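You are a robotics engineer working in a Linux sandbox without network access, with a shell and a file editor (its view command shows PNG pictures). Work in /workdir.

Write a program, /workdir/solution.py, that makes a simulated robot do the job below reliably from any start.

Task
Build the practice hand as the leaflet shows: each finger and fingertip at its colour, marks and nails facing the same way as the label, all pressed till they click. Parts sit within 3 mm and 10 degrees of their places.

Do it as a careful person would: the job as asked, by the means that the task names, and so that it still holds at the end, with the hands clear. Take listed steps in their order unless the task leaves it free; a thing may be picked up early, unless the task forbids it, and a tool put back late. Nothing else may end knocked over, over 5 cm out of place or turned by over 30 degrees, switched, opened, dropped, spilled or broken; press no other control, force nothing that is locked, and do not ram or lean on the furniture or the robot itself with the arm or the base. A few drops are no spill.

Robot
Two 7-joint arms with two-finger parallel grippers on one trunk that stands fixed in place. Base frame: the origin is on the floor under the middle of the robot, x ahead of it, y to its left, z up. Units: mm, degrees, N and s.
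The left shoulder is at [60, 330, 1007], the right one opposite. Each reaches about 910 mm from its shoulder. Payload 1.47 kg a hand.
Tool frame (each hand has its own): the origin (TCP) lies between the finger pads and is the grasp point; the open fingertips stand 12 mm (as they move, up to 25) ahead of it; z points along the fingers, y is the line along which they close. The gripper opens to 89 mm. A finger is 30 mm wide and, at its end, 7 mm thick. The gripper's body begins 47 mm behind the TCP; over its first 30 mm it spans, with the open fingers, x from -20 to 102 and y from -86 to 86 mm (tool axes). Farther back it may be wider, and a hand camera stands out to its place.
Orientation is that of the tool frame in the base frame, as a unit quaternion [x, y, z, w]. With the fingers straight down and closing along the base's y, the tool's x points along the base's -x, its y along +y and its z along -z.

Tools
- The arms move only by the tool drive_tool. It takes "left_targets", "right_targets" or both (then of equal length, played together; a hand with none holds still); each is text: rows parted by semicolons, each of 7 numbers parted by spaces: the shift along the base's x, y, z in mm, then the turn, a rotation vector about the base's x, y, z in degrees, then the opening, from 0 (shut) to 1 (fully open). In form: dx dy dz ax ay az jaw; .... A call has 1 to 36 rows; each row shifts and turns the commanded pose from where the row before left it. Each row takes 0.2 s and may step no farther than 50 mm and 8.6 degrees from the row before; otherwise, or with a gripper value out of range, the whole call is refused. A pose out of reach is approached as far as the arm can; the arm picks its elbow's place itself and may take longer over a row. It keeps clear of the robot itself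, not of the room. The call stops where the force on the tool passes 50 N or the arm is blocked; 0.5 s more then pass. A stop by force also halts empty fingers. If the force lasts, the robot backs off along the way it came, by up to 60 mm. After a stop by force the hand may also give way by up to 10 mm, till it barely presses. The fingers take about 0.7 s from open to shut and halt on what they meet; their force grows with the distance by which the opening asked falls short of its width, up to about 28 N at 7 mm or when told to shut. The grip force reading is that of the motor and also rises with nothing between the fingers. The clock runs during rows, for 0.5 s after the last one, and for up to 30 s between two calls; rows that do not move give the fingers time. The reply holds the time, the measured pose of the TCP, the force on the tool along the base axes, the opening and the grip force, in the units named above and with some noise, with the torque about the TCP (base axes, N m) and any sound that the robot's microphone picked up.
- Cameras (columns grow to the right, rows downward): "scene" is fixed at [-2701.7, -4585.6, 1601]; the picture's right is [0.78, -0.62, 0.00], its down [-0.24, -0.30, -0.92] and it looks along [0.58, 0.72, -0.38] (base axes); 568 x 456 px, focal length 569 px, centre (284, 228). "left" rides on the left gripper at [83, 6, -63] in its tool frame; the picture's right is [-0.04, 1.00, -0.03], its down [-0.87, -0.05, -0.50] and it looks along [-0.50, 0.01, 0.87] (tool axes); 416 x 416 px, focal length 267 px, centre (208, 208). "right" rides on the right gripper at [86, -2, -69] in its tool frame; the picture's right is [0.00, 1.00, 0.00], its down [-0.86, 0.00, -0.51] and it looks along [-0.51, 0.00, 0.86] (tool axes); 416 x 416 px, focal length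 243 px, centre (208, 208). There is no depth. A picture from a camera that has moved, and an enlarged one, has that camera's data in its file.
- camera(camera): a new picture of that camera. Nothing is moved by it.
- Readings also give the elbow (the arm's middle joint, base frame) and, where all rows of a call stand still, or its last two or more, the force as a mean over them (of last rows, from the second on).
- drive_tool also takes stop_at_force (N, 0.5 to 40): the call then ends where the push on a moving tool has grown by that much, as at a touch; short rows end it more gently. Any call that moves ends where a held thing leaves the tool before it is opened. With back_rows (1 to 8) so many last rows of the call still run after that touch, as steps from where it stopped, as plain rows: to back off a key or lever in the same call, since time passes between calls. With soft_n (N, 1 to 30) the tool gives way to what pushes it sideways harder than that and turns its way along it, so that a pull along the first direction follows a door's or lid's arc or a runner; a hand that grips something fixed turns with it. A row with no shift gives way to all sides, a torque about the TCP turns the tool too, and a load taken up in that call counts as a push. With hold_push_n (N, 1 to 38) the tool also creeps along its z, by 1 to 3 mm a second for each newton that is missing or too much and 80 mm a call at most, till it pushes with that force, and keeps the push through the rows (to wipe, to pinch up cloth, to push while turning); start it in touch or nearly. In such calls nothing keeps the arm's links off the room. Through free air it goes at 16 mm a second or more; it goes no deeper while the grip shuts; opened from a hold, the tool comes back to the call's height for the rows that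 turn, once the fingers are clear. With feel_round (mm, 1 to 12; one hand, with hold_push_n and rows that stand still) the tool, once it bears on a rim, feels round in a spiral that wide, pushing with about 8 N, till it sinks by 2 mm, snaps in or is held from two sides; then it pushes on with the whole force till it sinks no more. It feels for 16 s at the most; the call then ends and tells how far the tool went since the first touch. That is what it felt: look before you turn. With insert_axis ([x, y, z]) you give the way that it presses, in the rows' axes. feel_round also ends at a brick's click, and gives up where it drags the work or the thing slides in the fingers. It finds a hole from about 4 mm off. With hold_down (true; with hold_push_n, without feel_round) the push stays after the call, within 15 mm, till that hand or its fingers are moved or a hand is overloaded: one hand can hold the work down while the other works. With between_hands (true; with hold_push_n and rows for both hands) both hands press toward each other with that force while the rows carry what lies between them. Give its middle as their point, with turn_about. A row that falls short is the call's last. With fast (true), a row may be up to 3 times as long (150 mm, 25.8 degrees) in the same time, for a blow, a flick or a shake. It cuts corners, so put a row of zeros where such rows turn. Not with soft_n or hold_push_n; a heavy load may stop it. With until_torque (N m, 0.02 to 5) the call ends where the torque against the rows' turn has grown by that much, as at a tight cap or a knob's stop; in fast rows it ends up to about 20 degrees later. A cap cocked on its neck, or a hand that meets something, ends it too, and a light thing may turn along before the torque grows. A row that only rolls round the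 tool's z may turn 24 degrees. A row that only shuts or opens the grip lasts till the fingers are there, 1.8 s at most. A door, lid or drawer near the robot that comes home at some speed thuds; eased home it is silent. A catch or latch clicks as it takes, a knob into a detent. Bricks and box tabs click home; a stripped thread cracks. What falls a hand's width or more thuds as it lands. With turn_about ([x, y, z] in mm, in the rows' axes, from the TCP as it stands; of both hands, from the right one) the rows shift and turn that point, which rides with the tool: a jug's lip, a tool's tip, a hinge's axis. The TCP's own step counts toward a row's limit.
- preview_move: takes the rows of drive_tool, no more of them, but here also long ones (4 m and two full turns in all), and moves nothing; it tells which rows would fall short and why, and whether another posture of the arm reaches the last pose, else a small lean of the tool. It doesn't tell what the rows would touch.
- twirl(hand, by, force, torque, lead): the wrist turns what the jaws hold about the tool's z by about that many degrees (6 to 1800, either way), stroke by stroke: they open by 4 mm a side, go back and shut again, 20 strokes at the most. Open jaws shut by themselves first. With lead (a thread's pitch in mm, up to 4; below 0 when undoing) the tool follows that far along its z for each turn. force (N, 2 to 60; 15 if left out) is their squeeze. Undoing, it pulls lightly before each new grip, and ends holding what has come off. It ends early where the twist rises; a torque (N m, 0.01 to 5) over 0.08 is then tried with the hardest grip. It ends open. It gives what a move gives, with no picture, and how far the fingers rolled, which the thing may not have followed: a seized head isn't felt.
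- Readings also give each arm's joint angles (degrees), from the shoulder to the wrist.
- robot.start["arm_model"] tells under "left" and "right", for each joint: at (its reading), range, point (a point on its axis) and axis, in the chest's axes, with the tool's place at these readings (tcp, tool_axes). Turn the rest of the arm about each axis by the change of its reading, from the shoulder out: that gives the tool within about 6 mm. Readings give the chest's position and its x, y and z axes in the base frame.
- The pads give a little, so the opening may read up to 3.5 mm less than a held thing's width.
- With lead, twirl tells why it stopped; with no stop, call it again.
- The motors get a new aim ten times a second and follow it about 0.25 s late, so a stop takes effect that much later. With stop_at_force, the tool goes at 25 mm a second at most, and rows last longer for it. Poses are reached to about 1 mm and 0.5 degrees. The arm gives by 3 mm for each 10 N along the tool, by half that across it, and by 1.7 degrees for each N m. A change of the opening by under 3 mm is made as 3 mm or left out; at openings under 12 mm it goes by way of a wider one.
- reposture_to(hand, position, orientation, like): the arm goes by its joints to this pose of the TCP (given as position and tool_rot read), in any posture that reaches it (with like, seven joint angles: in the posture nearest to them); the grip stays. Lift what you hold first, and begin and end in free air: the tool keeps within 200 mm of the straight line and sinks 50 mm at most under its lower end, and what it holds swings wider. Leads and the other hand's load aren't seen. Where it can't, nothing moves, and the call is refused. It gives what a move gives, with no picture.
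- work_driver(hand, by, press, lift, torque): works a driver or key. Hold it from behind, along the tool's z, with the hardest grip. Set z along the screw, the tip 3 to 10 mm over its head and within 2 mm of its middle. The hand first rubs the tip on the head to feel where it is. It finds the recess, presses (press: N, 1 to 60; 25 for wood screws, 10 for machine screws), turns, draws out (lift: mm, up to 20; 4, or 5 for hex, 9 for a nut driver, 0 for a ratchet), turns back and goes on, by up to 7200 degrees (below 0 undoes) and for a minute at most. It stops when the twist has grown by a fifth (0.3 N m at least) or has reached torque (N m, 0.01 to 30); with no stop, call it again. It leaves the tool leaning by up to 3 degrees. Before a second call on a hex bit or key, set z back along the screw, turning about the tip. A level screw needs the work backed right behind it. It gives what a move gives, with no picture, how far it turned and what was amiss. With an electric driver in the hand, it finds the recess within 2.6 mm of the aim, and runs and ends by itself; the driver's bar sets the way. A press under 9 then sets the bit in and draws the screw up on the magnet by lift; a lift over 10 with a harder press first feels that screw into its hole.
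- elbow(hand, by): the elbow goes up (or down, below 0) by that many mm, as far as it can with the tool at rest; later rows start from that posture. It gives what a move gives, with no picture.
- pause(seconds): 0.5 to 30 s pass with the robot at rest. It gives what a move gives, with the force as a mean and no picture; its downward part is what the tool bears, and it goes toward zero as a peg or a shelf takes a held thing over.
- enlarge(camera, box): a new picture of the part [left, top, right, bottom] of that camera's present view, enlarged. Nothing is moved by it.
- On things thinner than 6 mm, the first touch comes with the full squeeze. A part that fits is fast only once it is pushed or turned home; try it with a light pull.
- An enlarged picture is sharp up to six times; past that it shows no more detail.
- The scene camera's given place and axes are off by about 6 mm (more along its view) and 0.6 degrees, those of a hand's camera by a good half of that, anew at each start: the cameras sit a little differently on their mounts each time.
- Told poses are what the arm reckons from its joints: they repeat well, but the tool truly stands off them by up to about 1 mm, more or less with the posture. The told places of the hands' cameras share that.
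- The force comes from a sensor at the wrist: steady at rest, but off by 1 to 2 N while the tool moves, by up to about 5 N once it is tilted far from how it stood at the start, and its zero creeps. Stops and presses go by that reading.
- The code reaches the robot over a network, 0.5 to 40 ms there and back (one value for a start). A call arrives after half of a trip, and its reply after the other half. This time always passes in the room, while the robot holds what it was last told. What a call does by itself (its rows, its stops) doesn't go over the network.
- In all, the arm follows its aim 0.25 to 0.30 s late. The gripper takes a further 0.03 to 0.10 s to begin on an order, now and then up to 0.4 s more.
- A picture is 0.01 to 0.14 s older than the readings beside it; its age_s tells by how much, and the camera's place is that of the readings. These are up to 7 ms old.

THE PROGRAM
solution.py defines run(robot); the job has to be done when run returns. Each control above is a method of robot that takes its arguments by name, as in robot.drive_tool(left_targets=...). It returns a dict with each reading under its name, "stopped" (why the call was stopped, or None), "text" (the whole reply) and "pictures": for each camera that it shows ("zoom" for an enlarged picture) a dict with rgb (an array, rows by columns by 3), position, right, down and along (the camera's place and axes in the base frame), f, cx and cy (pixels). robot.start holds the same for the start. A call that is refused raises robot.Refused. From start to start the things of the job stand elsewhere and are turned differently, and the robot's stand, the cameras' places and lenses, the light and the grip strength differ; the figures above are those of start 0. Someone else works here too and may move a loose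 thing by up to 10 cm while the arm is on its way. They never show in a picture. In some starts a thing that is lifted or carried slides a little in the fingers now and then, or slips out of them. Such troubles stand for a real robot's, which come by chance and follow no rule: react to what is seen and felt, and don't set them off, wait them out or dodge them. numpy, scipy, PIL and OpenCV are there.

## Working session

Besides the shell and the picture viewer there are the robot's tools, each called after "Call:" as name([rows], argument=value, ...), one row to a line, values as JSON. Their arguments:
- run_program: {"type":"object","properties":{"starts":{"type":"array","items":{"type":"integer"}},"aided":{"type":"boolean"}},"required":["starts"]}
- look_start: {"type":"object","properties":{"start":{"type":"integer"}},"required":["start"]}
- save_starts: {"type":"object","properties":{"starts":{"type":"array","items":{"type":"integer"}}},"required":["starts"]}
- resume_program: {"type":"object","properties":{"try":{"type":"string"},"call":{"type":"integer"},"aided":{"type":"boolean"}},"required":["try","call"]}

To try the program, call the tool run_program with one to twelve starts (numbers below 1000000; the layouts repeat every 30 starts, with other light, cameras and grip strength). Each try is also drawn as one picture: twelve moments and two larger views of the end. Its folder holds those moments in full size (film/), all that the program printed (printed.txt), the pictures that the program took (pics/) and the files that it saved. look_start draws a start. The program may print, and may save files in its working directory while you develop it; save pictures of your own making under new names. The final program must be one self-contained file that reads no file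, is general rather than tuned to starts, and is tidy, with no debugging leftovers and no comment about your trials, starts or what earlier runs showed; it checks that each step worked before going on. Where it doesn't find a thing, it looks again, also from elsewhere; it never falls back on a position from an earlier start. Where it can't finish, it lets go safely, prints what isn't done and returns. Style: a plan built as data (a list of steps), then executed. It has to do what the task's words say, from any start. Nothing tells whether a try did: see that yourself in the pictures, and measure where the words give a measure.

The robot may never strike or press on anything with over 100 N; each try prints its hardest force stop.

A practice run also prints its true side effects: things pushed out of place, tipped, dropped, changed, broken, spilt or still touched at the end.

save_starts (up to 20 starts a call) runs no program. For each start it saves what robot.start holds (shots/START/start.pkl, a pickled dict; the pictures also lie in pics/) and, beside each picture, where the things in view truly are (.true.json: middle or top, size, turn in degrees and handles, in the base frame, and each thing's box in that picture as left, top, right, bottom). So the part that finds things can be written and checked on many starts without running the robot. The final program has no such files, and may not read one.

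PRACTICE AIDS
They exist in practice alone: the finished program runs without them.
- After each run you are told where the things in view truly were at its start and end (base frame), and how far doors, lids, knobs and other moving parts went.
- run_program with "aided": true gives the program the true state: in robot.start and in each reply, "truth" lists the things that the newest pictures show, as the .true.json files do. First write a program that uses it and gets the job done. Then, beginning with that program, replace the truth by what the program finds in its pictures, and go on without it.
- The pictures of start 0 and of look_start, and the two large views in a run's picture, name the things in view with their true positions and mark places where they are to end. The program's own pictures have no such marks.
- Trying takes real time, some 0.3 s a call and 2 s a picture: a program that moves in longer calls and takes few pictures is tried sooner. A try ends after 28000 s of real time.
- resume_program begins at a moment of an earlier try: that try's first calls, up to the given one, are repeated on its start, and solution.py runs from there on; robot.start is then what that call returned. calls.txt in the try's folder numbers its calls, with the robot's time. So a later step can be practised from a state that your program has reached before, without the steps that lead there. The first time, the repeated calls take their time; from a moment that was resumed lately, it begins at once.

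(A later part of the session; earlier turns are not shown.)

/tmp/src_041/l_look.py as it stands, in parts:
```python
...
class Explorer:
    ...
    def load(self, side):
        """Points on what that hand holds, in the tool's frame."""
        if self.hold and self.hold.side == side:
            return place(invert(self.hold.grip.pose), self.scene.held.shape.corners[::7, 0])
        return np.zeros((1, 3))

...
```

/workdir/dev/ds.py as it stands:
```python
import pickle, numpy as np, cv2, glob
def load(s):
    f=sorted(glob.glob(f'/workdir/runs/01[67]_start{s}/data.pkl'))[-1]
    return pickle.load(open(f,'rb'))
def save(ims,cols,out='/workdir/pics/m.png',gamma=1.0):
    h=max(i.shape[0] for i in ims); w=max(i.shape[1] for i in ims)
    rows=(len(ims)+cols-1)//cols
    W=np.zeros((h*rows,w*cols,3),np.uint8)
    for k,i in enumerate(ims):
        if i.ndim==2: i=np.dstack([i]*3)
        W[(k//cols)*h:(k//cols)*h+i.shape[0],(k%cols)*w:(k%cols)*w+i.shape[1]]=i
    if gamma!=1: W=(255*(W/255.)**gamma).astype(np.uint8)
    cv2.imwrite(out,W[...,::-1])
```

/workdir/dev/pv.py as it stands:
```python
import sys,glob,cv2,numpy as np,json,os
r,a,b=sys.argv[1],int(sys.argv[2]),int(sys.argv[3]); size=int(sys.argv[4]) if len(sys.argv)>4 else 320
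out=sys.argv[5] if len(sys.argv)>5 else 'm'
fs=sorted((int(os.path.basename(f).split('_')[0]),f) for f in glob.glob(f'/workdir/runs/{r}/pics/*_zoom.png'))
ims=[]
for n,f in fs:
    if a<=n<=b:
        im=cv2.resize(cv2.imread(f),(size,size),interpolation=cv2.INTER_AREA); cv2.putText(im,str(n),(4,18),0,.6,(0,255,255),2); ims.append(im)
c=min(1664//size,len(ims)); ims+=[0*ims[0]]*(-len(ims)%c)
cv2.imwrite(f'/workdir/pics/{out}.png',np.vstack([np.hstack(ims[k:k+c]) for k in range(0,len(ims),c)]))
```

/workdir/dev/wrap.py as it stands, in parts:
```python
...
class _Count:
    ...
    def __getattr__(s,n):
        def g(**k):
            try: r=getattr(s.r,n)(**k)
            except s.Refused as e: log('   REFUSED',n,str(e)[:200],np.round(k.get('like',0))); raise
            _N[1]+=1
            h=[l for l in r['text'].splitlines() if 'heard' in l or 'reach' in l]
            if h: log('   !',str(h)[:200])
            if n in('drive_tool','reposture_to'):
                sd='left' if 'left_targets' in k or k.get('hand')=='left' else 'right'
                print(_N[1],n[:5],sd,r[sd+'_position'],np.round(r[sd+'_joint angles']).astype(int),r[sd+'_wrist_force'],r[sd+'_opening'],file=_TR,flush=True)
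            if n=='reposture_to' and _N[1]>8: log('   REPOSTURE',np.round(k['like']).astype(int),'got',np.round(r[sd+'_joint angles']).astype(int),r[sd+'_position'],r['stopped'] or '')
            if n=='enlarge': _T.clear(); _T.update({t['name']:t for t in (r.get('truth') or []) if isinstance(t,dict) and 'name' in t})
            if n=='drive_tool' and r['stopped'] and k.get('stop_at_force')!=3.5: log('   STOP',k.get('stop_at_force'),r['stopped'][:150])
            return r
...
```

View /workdir/pics/m.png

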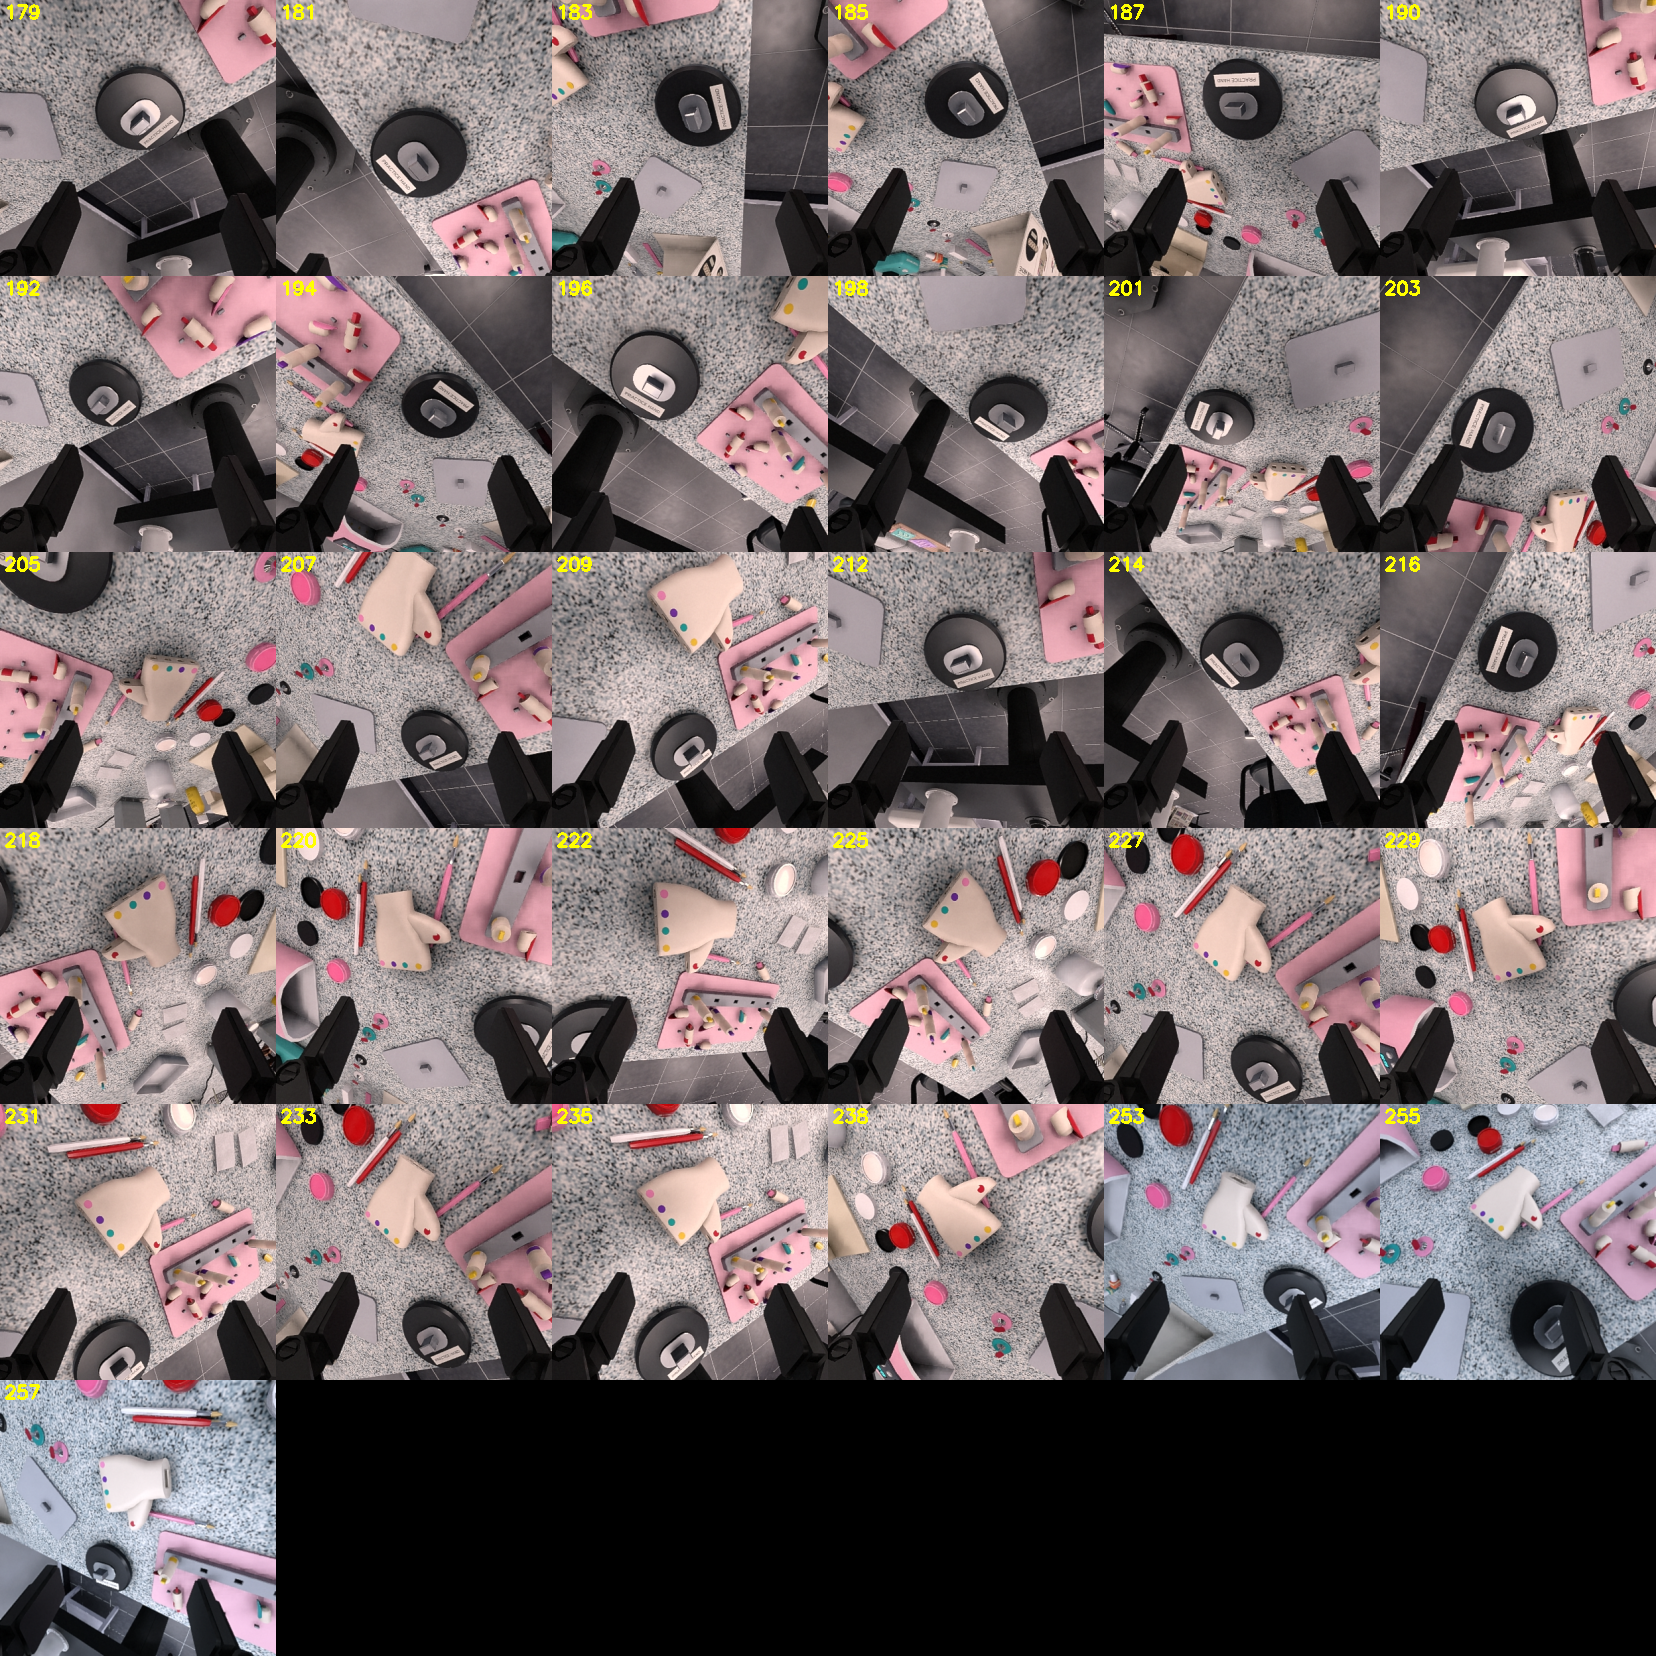

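```bash
cd /workdir && export OMP_NUM_THREADS=1; ls runs/041_start29/pics | grep zoom.png | cut -d_ -f1 | sort -n | tr '\n' ' '; python3 dev/pv.py 041_start29 190 330 276
```

```text
010 013 015 018 022 024 027 029 033 037 039 044 046 049 058 061 063 066 068 071 073 080 085 087 101 103 106 113 124 131 136 138 148 155 160 162 169 172 175 181 186 188 200 206 212 224 230 234 237 244 246 249 256 260 262 273 280 284 286 294 296 300 306 311 313 326 332 336 338 350 356 364 366 377 384 391 399 406 410 412 424 430 434 445 451 455 457 468 474 481 491 497 501 503 514 520 524 534 541 545 547 558 560 562 
```

View /workdir/pics/m.png

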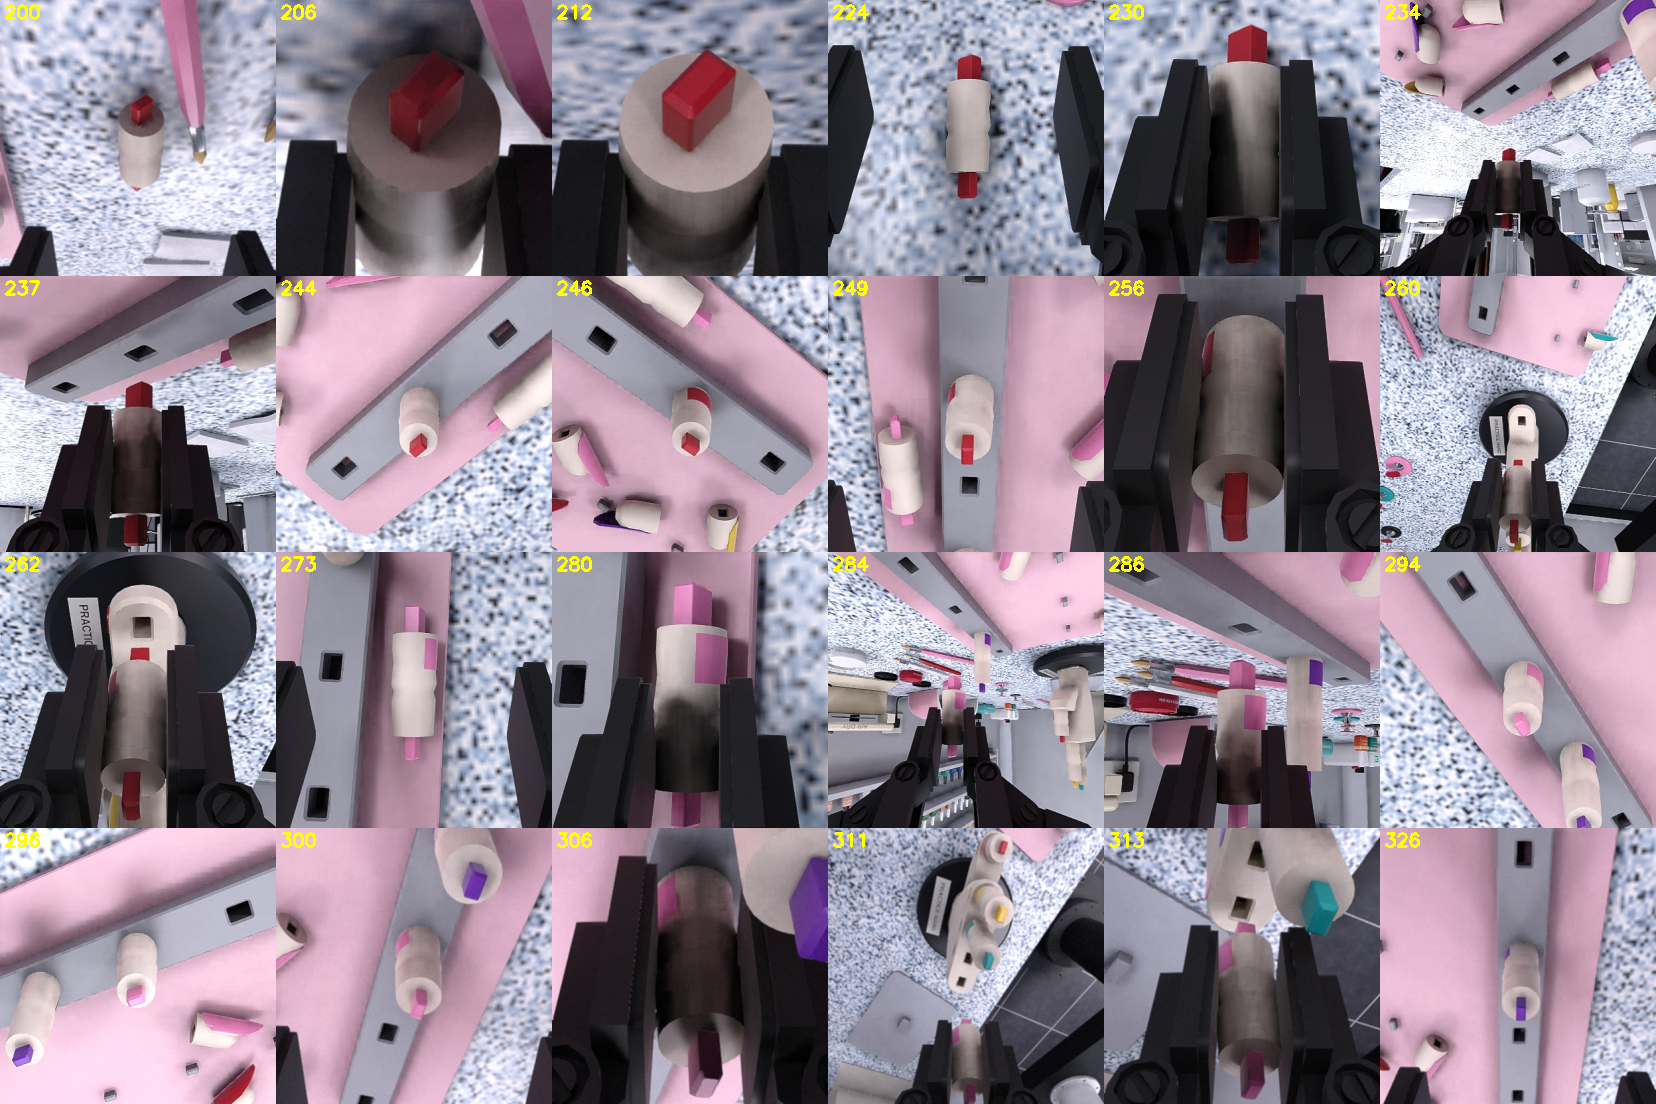

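```bash
cd /workdir && export OMP_NUM_THREADS=1; cat > dev/top.py <<'E'
# top-down rectification of given pics: top.py run cx cy half z n1 n2 ...
import sys,cv2,numpy as np,json
r=sys.argv[1]; cx,cy,half,z=map(float,sys.argv[2:6]); ims=[]; S=400
for n in sys.argv[6:]:
    f=f'/workdir/runs/{r}/pics/{int(n):03d}_zoom'; j=json.load(open(f+'.json')); im=cv2.imread(f+'.png')
    u=np.linspace(half,-half,S); X,Y=np.meshgrid(cx+u,cy+u,indexing='ij'); P=np.stack([X,Y,0*X+z],-1)-j['position']
    d=P@j['along']; a=(j['cx']+j['f']*(P@j['right'])/d).astype(np.float32); b=(j['cy']+j['f']*(P@j['down'])/d).astype(np.float32)
    o=cv2.remap(im,a,b,cv2.INTER_LINEAR); cv2.putText(o,n,(4,18),0,.6,(0,255,255),2); ims.append(o)
c=min(4,len(ims)); ims+=[0*ims[0]]*(-len(ims)%c)
cv2.imwrite('/workdir/pics/m.png',np.vstack([np.hstack(ims[k:k+c]) for k in range(0,len(ims),c)]))
E
cat runs/041_start29/pics/200_zoom.json; python3 dev/top.py 041_start29 740 20 130 765 10 27 200 260 284 558 560 562
```

```text
{"position": [706.8, 99.4, 844.1], "right": [0.9537, 0.3007, -0.0031], "down": [0.1266, -0.3918, 0.9113], "along": [0.2728, -0.8695, -0.4118], "f": 511.9, "cx": 220.7, "cy": 316.2, "age_s": 0.096}
```

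View /workdir/pics/m.png

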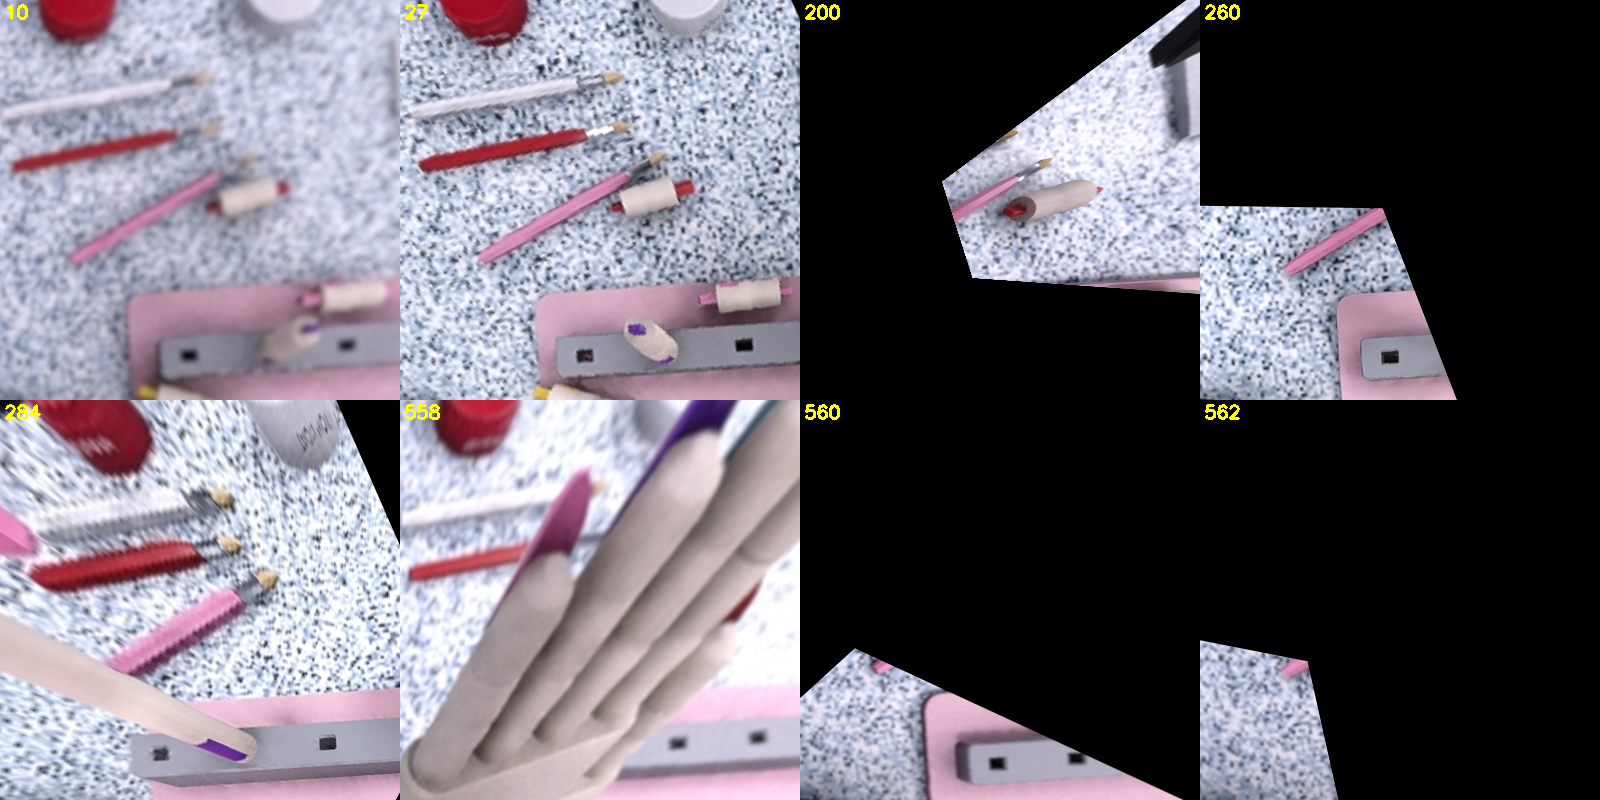

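```bash
cd /workdir && export OMP_NUM_THREADS=1; cd runs/041_start20; paste <(grep enlarge calls.txt|cut -d' ' -f1) <(ls pics|grep zoom.png|cut -d_ -f1|sort -n) | tail -60 | tr '\n\t' ' :'; cd ../..; python3 dev/pv.py 041_start20 290 600 236
```

```text
162:191 166:196 168:198 180:212 186:218 194:227 196:229 203:236 205:239 209:243 215:249 220:255 222:257 237:273 243:280 247:284 249:286 260:298 266:304 270:308 272:310 282:321 288:328 293:333 300:340 306:347 310:351 312:353 322:364 328:370 332:374 341:384 347:390 351:394 353:396 364:408 370:414 377:421 384:429 390:435 394:439 396:441 407:453 413:459 420:467 428:475 434:481 438:485 440:487 452:500 458:506 463:511 470:519 476:525 480:529 483:532 485:534 496:545 498:548 500:550 
```

View /workdir/pics/m.png

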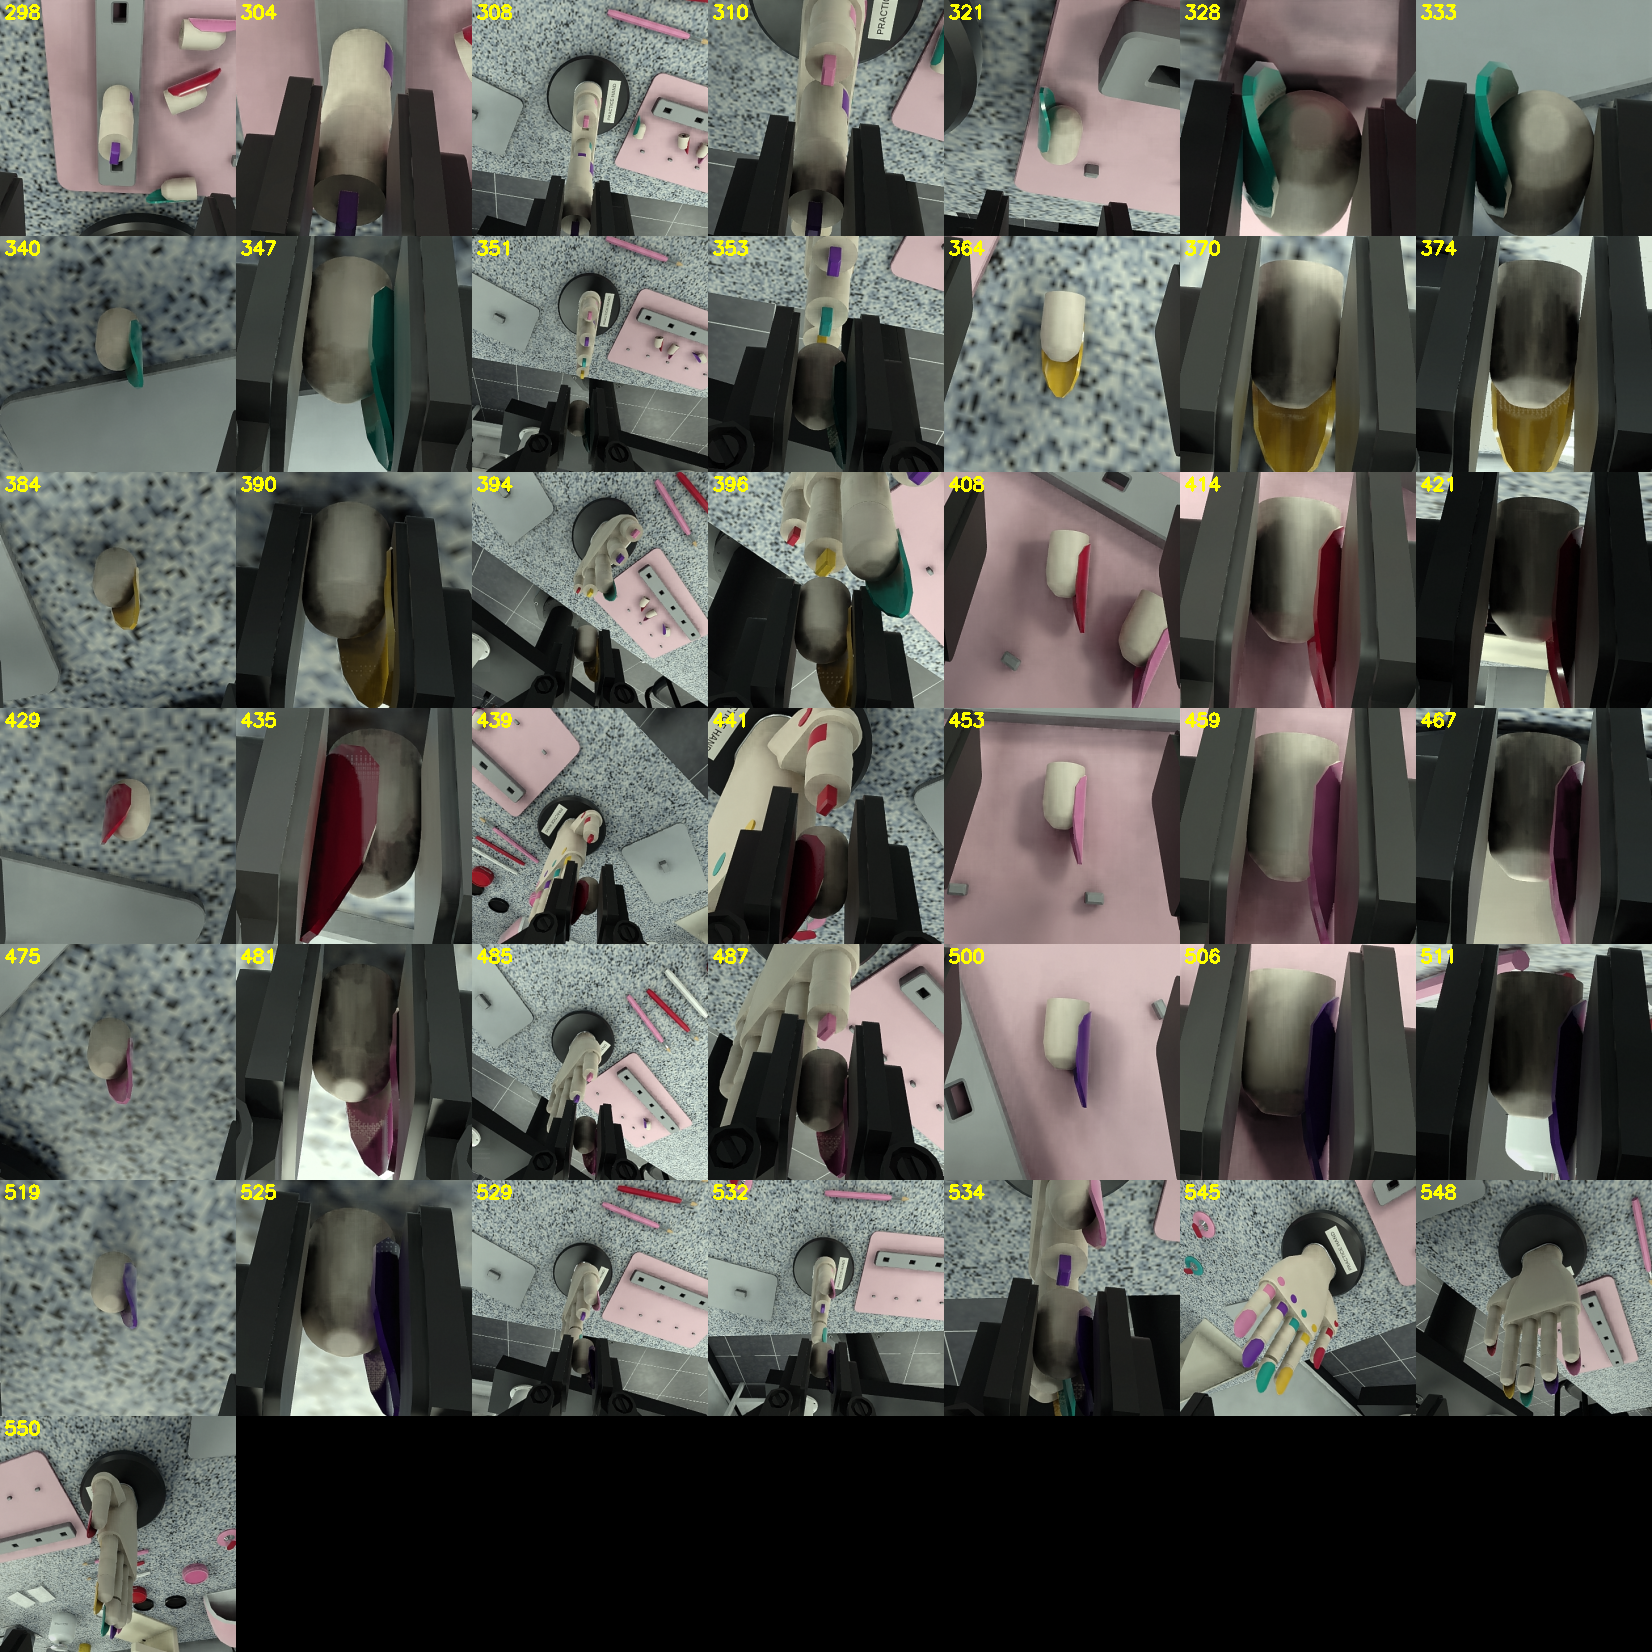

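```bash
cd /workdir && export OMP_NUM_THREADS=1; sed -n 441,465p runs/041_start20/calls.txt | tr '\n' ';'; echo; for n in 487 500 506 511 519 525 529; do cat runs/041_start20/pics/${n}_zoom.json; echo; done; cat dev/lib.py; python3 dev/pv.py 041_start20 545 550 550
```

```text
441 1064.8 s drive_tool;442 1067.3 s drive_tool;443 1070.5 s drive_tool;444 1073.7 s drive_tool;445 1076.8 s drive_tool;446 1078.6 s drive_tool;447 1080.4 s drive_tool;448 1084.0 s drive_tool;449 1090.1 s drive_tool;450 1091.9 s drive_tool;451 1096.2 s drive_tool;452 1096.2 s enlarge;453 1100.5 s drive_tool;454 1102.0 s drive_tool;455 1104.8 s drive_tool;456 1106.0 s drive_tool;457 1107.3 s drive_tool;458 1107.3 s enlarge;459 1110.2 s drive_tool;460 1111.7 s drive_tool;461 1121.7 s drive_tool;462 1124.3 s drive_tool;463 1124.3 s enlarge;464 1128.4 s drive_tool;465 1129.8 s drive_tool;
{"position": [698.4, 389.0, 1043.2], "right": [0.7356, -0.6712, -0.0914], "down": [-0.5269, -0.6518, 0.5453], "along": [-0.4256, -0.353, -0.8332], "f": 659.5, "cx": 184.6, "cy": 46.8, "age_s": 0.043}
{"position": [591.3, 51.0, 936.5], "right": [-0.9295, 0.3684, -0.0159], "down": [0.346, 0.8564, -0.3831], "along": [-0.1275, -0.3616, -0.9236], "f": 764.7, "cx": 180.9, "cy": -84.4, "age_s": 0.048}
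{"position": [591.7, 52.6, 900.7], "right": [-0.9318, 0.3629, -0.0064], "down": [0.338, 0.8613, -0.3794], "along": [-0.1322, -0.3556, -0.9253], "f": 1256.2, "cx": 153.5, "cy": -168.4, "age_s": 0.048}
{"position": [595.8, 517.7, 815.1], "right": [0.8453, 0.5265, -0.0913], "down": [0.2684, -0.2705, 0.9245], "along": [0.4621, -0.806, -0.3699], "f": 1256.2, "cx": 173.3, "cy": -163.4, "age_s": 0.036}
{"position": [621.5, 482.4, 913.8], "right": [0.832, 0.549, -0.0794], "down": [0.5074, -0.6952, 0.5091], "along": [0.2243, -0.4639, -0.857], "f": 811.7, "cx": 163.2, "cy": 192.0, "age_s": 0.052}
{"position": [618.6, 480.5, 854.5], "right": [0.8164, 0.5718, -0.081], "down": [0.5294, -0.6848, 0.5007], "along": [0.2309, -0.4517, -0.8618], "f": 1227.0, "cx": 159.6, "cy": -120.9, "age_s": 0.027}
{"position": [689.6, 347.0, 1112.4], "right": [0.3568, -0.933, -0.0488], "down": [-0.7866, -0.3282, 0.523], "along": [-0.5039, -0.1481, -0.8509], "f": 294.8, "cx": 185.9, "cy": 238.2, "age_s": 0.049}
import glob, sys, pickle, time, os
sys.path.insert(0,'/workdir/dev')
_src=''.join(open(f).read() for f in sorted(glob.glob('/workdir/src/*.py')))
open(f'/tmp/cat_{os.getpid()}.py','w').write(_src)
exec(compile(_src,f'/tmp/cat_{os.getpid()}.py','exec'))
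from ds import load, save
np.set_printoptions(precision=2,suppress=True,linewidth=170)
STARTS=list(range(10))+list(range(40,50))
def mkviews(d):
    out=[]
    for p in d['pics']:
        v=View(p['pic'],p['side'],p['tool'],p['opening']); v.name=p['name']; out.append(v)
    return out
def prep(s,cal=True):
    d=load(s); V=mkviews(d); z=d['truth']['practice hand stand']['foot_top_z'][0]
    Z=[v for v in V if v.name!='start' and (v.name!='wide' or s>=10)]
    W={sd:table_colour([v for v in Z if v.side==sd and not v.name.startswith('close')],z) for sd in SIDES}
    W0={sd:table_colour([v for v in V if v.side==sd and v.name=='wide'],z) for sd in SIDES}
    if cal:
        c,z=pickle.load(open('/workdir/dev/cal.pkl','rb'))[s]
        for v in V: v.camera=v.told@c[v.side]
    for v in V[2:]: classified(v,(W if v in Z else W0)[v.side],z)
    return d['truth'],V[2:],z
PAL=np.array([(255,0,0),(255,220,0),(0,200,180),(150,0,255),(255,0,200),(255,255,200),(0,90,255),(0,200,0),(0,0,0),(0,0,0),(0,0,0),(70,70,70),(0,0,0)],float)
def shares(v): return (v.share/255@PAL[:v.share.shape[2]]).clip(0,255).astype(np.uint8)
def fingers(o): return boxes_shape(finger_boxes(o))
FAR=np.full((416,416),1e5)
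def draw(view,items,scale=2,crop=None,gamma=0.75):
    im=cv2.resize((255*(view.rgb/255)**gamma).astype(np.uint8),None,fx=scale,fy=scale,interpolation=cv2.INTER_CUBIC); pts=[]
    for sh,T in items:
        o=outline(view,sh,T,FAR,3000)
        for p in o.at: im[int((p[1]+.5)*scale),int((p[0]+.5)*scale)]=(0,255,0); 
        pts.append(o.at)
    if crop:
        pts=np.concatenate(pts)
        if len(pts)<5: return np.zeros((crop,crop,3),np.uint8)
        c=(pts.min(0)+pts.max(0))/2*scale; c=np.clip(c,crop/2,416*scale-crop/2).astype(int)-crop//2
        im=im[c[1]:c[1]+crop,c[0]:c[0]+crop]
    return im
TN={'leaflet':'practice hand leaflet','rack':'pink parts board','stand':'practice hand stand','palm':'plastic palm','palm board':'grey parts board','red finger':'plastic thumb','yellow finger':'plastic index finger','teal finger':'plastic long finger','purple finger':'plastic ring finger','pink finger':'plastic little finger',**{c+' tip':c+' fingertip' for c in COLOURS}}
TRUTHS=pickle.load(open('/workdir/dev/truths.pkl','rb'))
def truth(s): return TRUTHS[s%30 if s%30<10 else s%30+30]
def inst(s): return pickle.load(open(f'/workdir/dev/inst_{s%30 if s%30<10 else s%30+30}.pkl','rb'))
def wide(s):
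    f=sorted(glob.glob(f'/workdir/runs/01[79]_start{s}/data.pkl'))[-1]
    V=[v for v in mkviews(pickle.load(open(f,'rb'))) if v.name=='wide']
    cf=f'/tmp/cal_{s}.pkl'
    for sd in SIDES:
        own=[v for v in V if v.side==sd]; W=table_colour(own,760)
        for v in own: classified(v,W,760)
    if not os.path.exists(cf): r=calibrate(V,760); pickle.dump(r,open(cf,'wb'))
    c,z=pickle.load(open(cf,'rb'))
    for v in V: v.camera=v.told@c[v.side]
    return V,z
def show_relief(S):
    h=S.relief()-S.table
    im=cv2.applyColorMap((np.sqrt(h.clip(0,280)/280)*255).astype(np.uint8),cv2.COLORMAP_TURBO)[...,::-1].copy()
    im[abs(S.inland)<1.5]=255
    return cv2.resize(im[::-1,::-1],None,fx=.5,fy=.5,interpolation=cv2.INTER_AREA)
def rundir(r):
    return sorted(glob.glob(f'/workdir/runs/{r}*'))[-1] if '_' in r else sorted(glob.glob(f'/workdir/runs/*_start{r}'))[-1]
def scene_of(st):
    S=Scene(st['table'])
    for n,(T,f) in st['things'].items():
        if n in S.things: S.things[n].pose,S.things[n].fitted=T,f
    S.held=st['held'] and S.things[st['held']]; S.clutter=st['clutter'].astype(np.float32)
    if 'litter' in st: S.litter=cv2.imdecode(st['litter'],0).astype(np.float32)
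    a,b,c=st['inland']; g=lattice(*map(range,(ZONE[1]-ZONE[0]).astype(int))).reshape(*(ZONE[1]-ZONE[0]).astype(int),2)
    S.inland=(a+g[...,0]*(b-a)/100+g[...,1]*(c-a)/100).astype(np.float32)
    return S
def getv(r,n):
    d=pickle.load(open(f'{rundir(r)}/v{n:03d}.pkl','rb')); st=d.get('state')
    if st is None: st=pickle.load(open(f'{rundir(r)}/v009.pkl','rb'))['state']
    v=classified(View(d['pic'],d['side'],d['tool'],d['opening'],st['correction'][d['side']]),st['white'][d['side']],st['table']); v.n=n
    S=scene_of(st); v.st=st
    if st['hold']: v.load=[replace(S.held,pose=v.tool@invert(st['hold'][1]))]
    return v,S
def sheet_of(r,ns,cols=4,scale=1,over=True):
    ims=[]
    for n in ns:
        v,S=getv(r,n)
        im=draw(v,[(t.shape,t.pose) for t in S.known()+v.load if v.glimpses(t.middle,t.shape.radius)] if over else [],scale)
        cv2.putText(im,str(n),(4,18),0,.6,(255,255,0),2); ims.append(im)
    save(ims,cols)
def _d(A,B):
    D=invert(A)@B
    with np.printoptions(precision=1): return 'd%s r%s'%(D[:3,3],rotvec(D[:3,:3]))
```

View /workdir/pics/m.png

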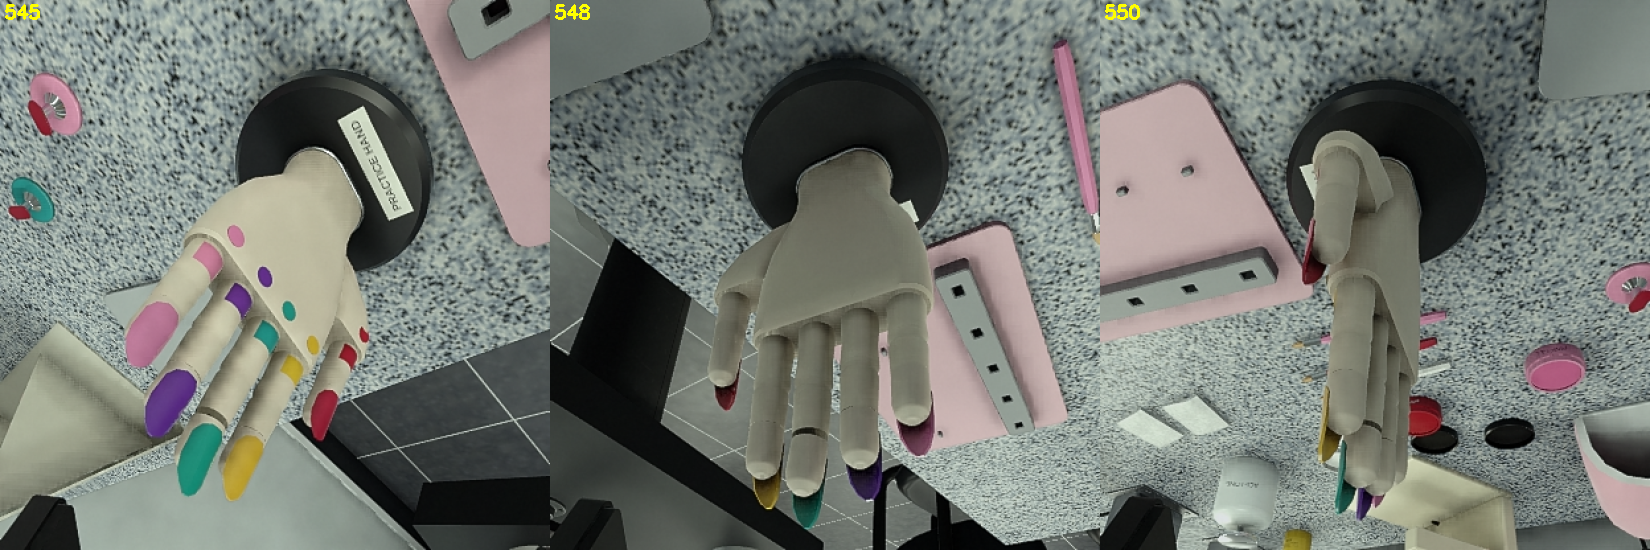

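```bash
cd /workdir && export OMP_NUM_THREADS=1; python3 dev/top.py 041_start20 600 330 150 778 10 308 351 394 439 485 529 545; cp pics/m.png pics/m1.png;  python3 dev/top.py 041_start20 650 450 350 762 13 15 18 10; cp pics/m.png pics/m2.png; python3 - <<E
import cv2,numpy as np
r='/workdir/runs/041_start20/pics/'
a=np.hstack([cv2.resize(cv2.imread(r+f'{n}_zoom.png'),(400,400)) for n in (353,396,487,534)])
cv2.imwrite('/workdir/pics/m.png',np.vstack([cv2.imread('/workdir/pics/m1.png'),cv2.imread('/workdir/pics/m2.png'),a]))
E
```

```text
(no output)
```

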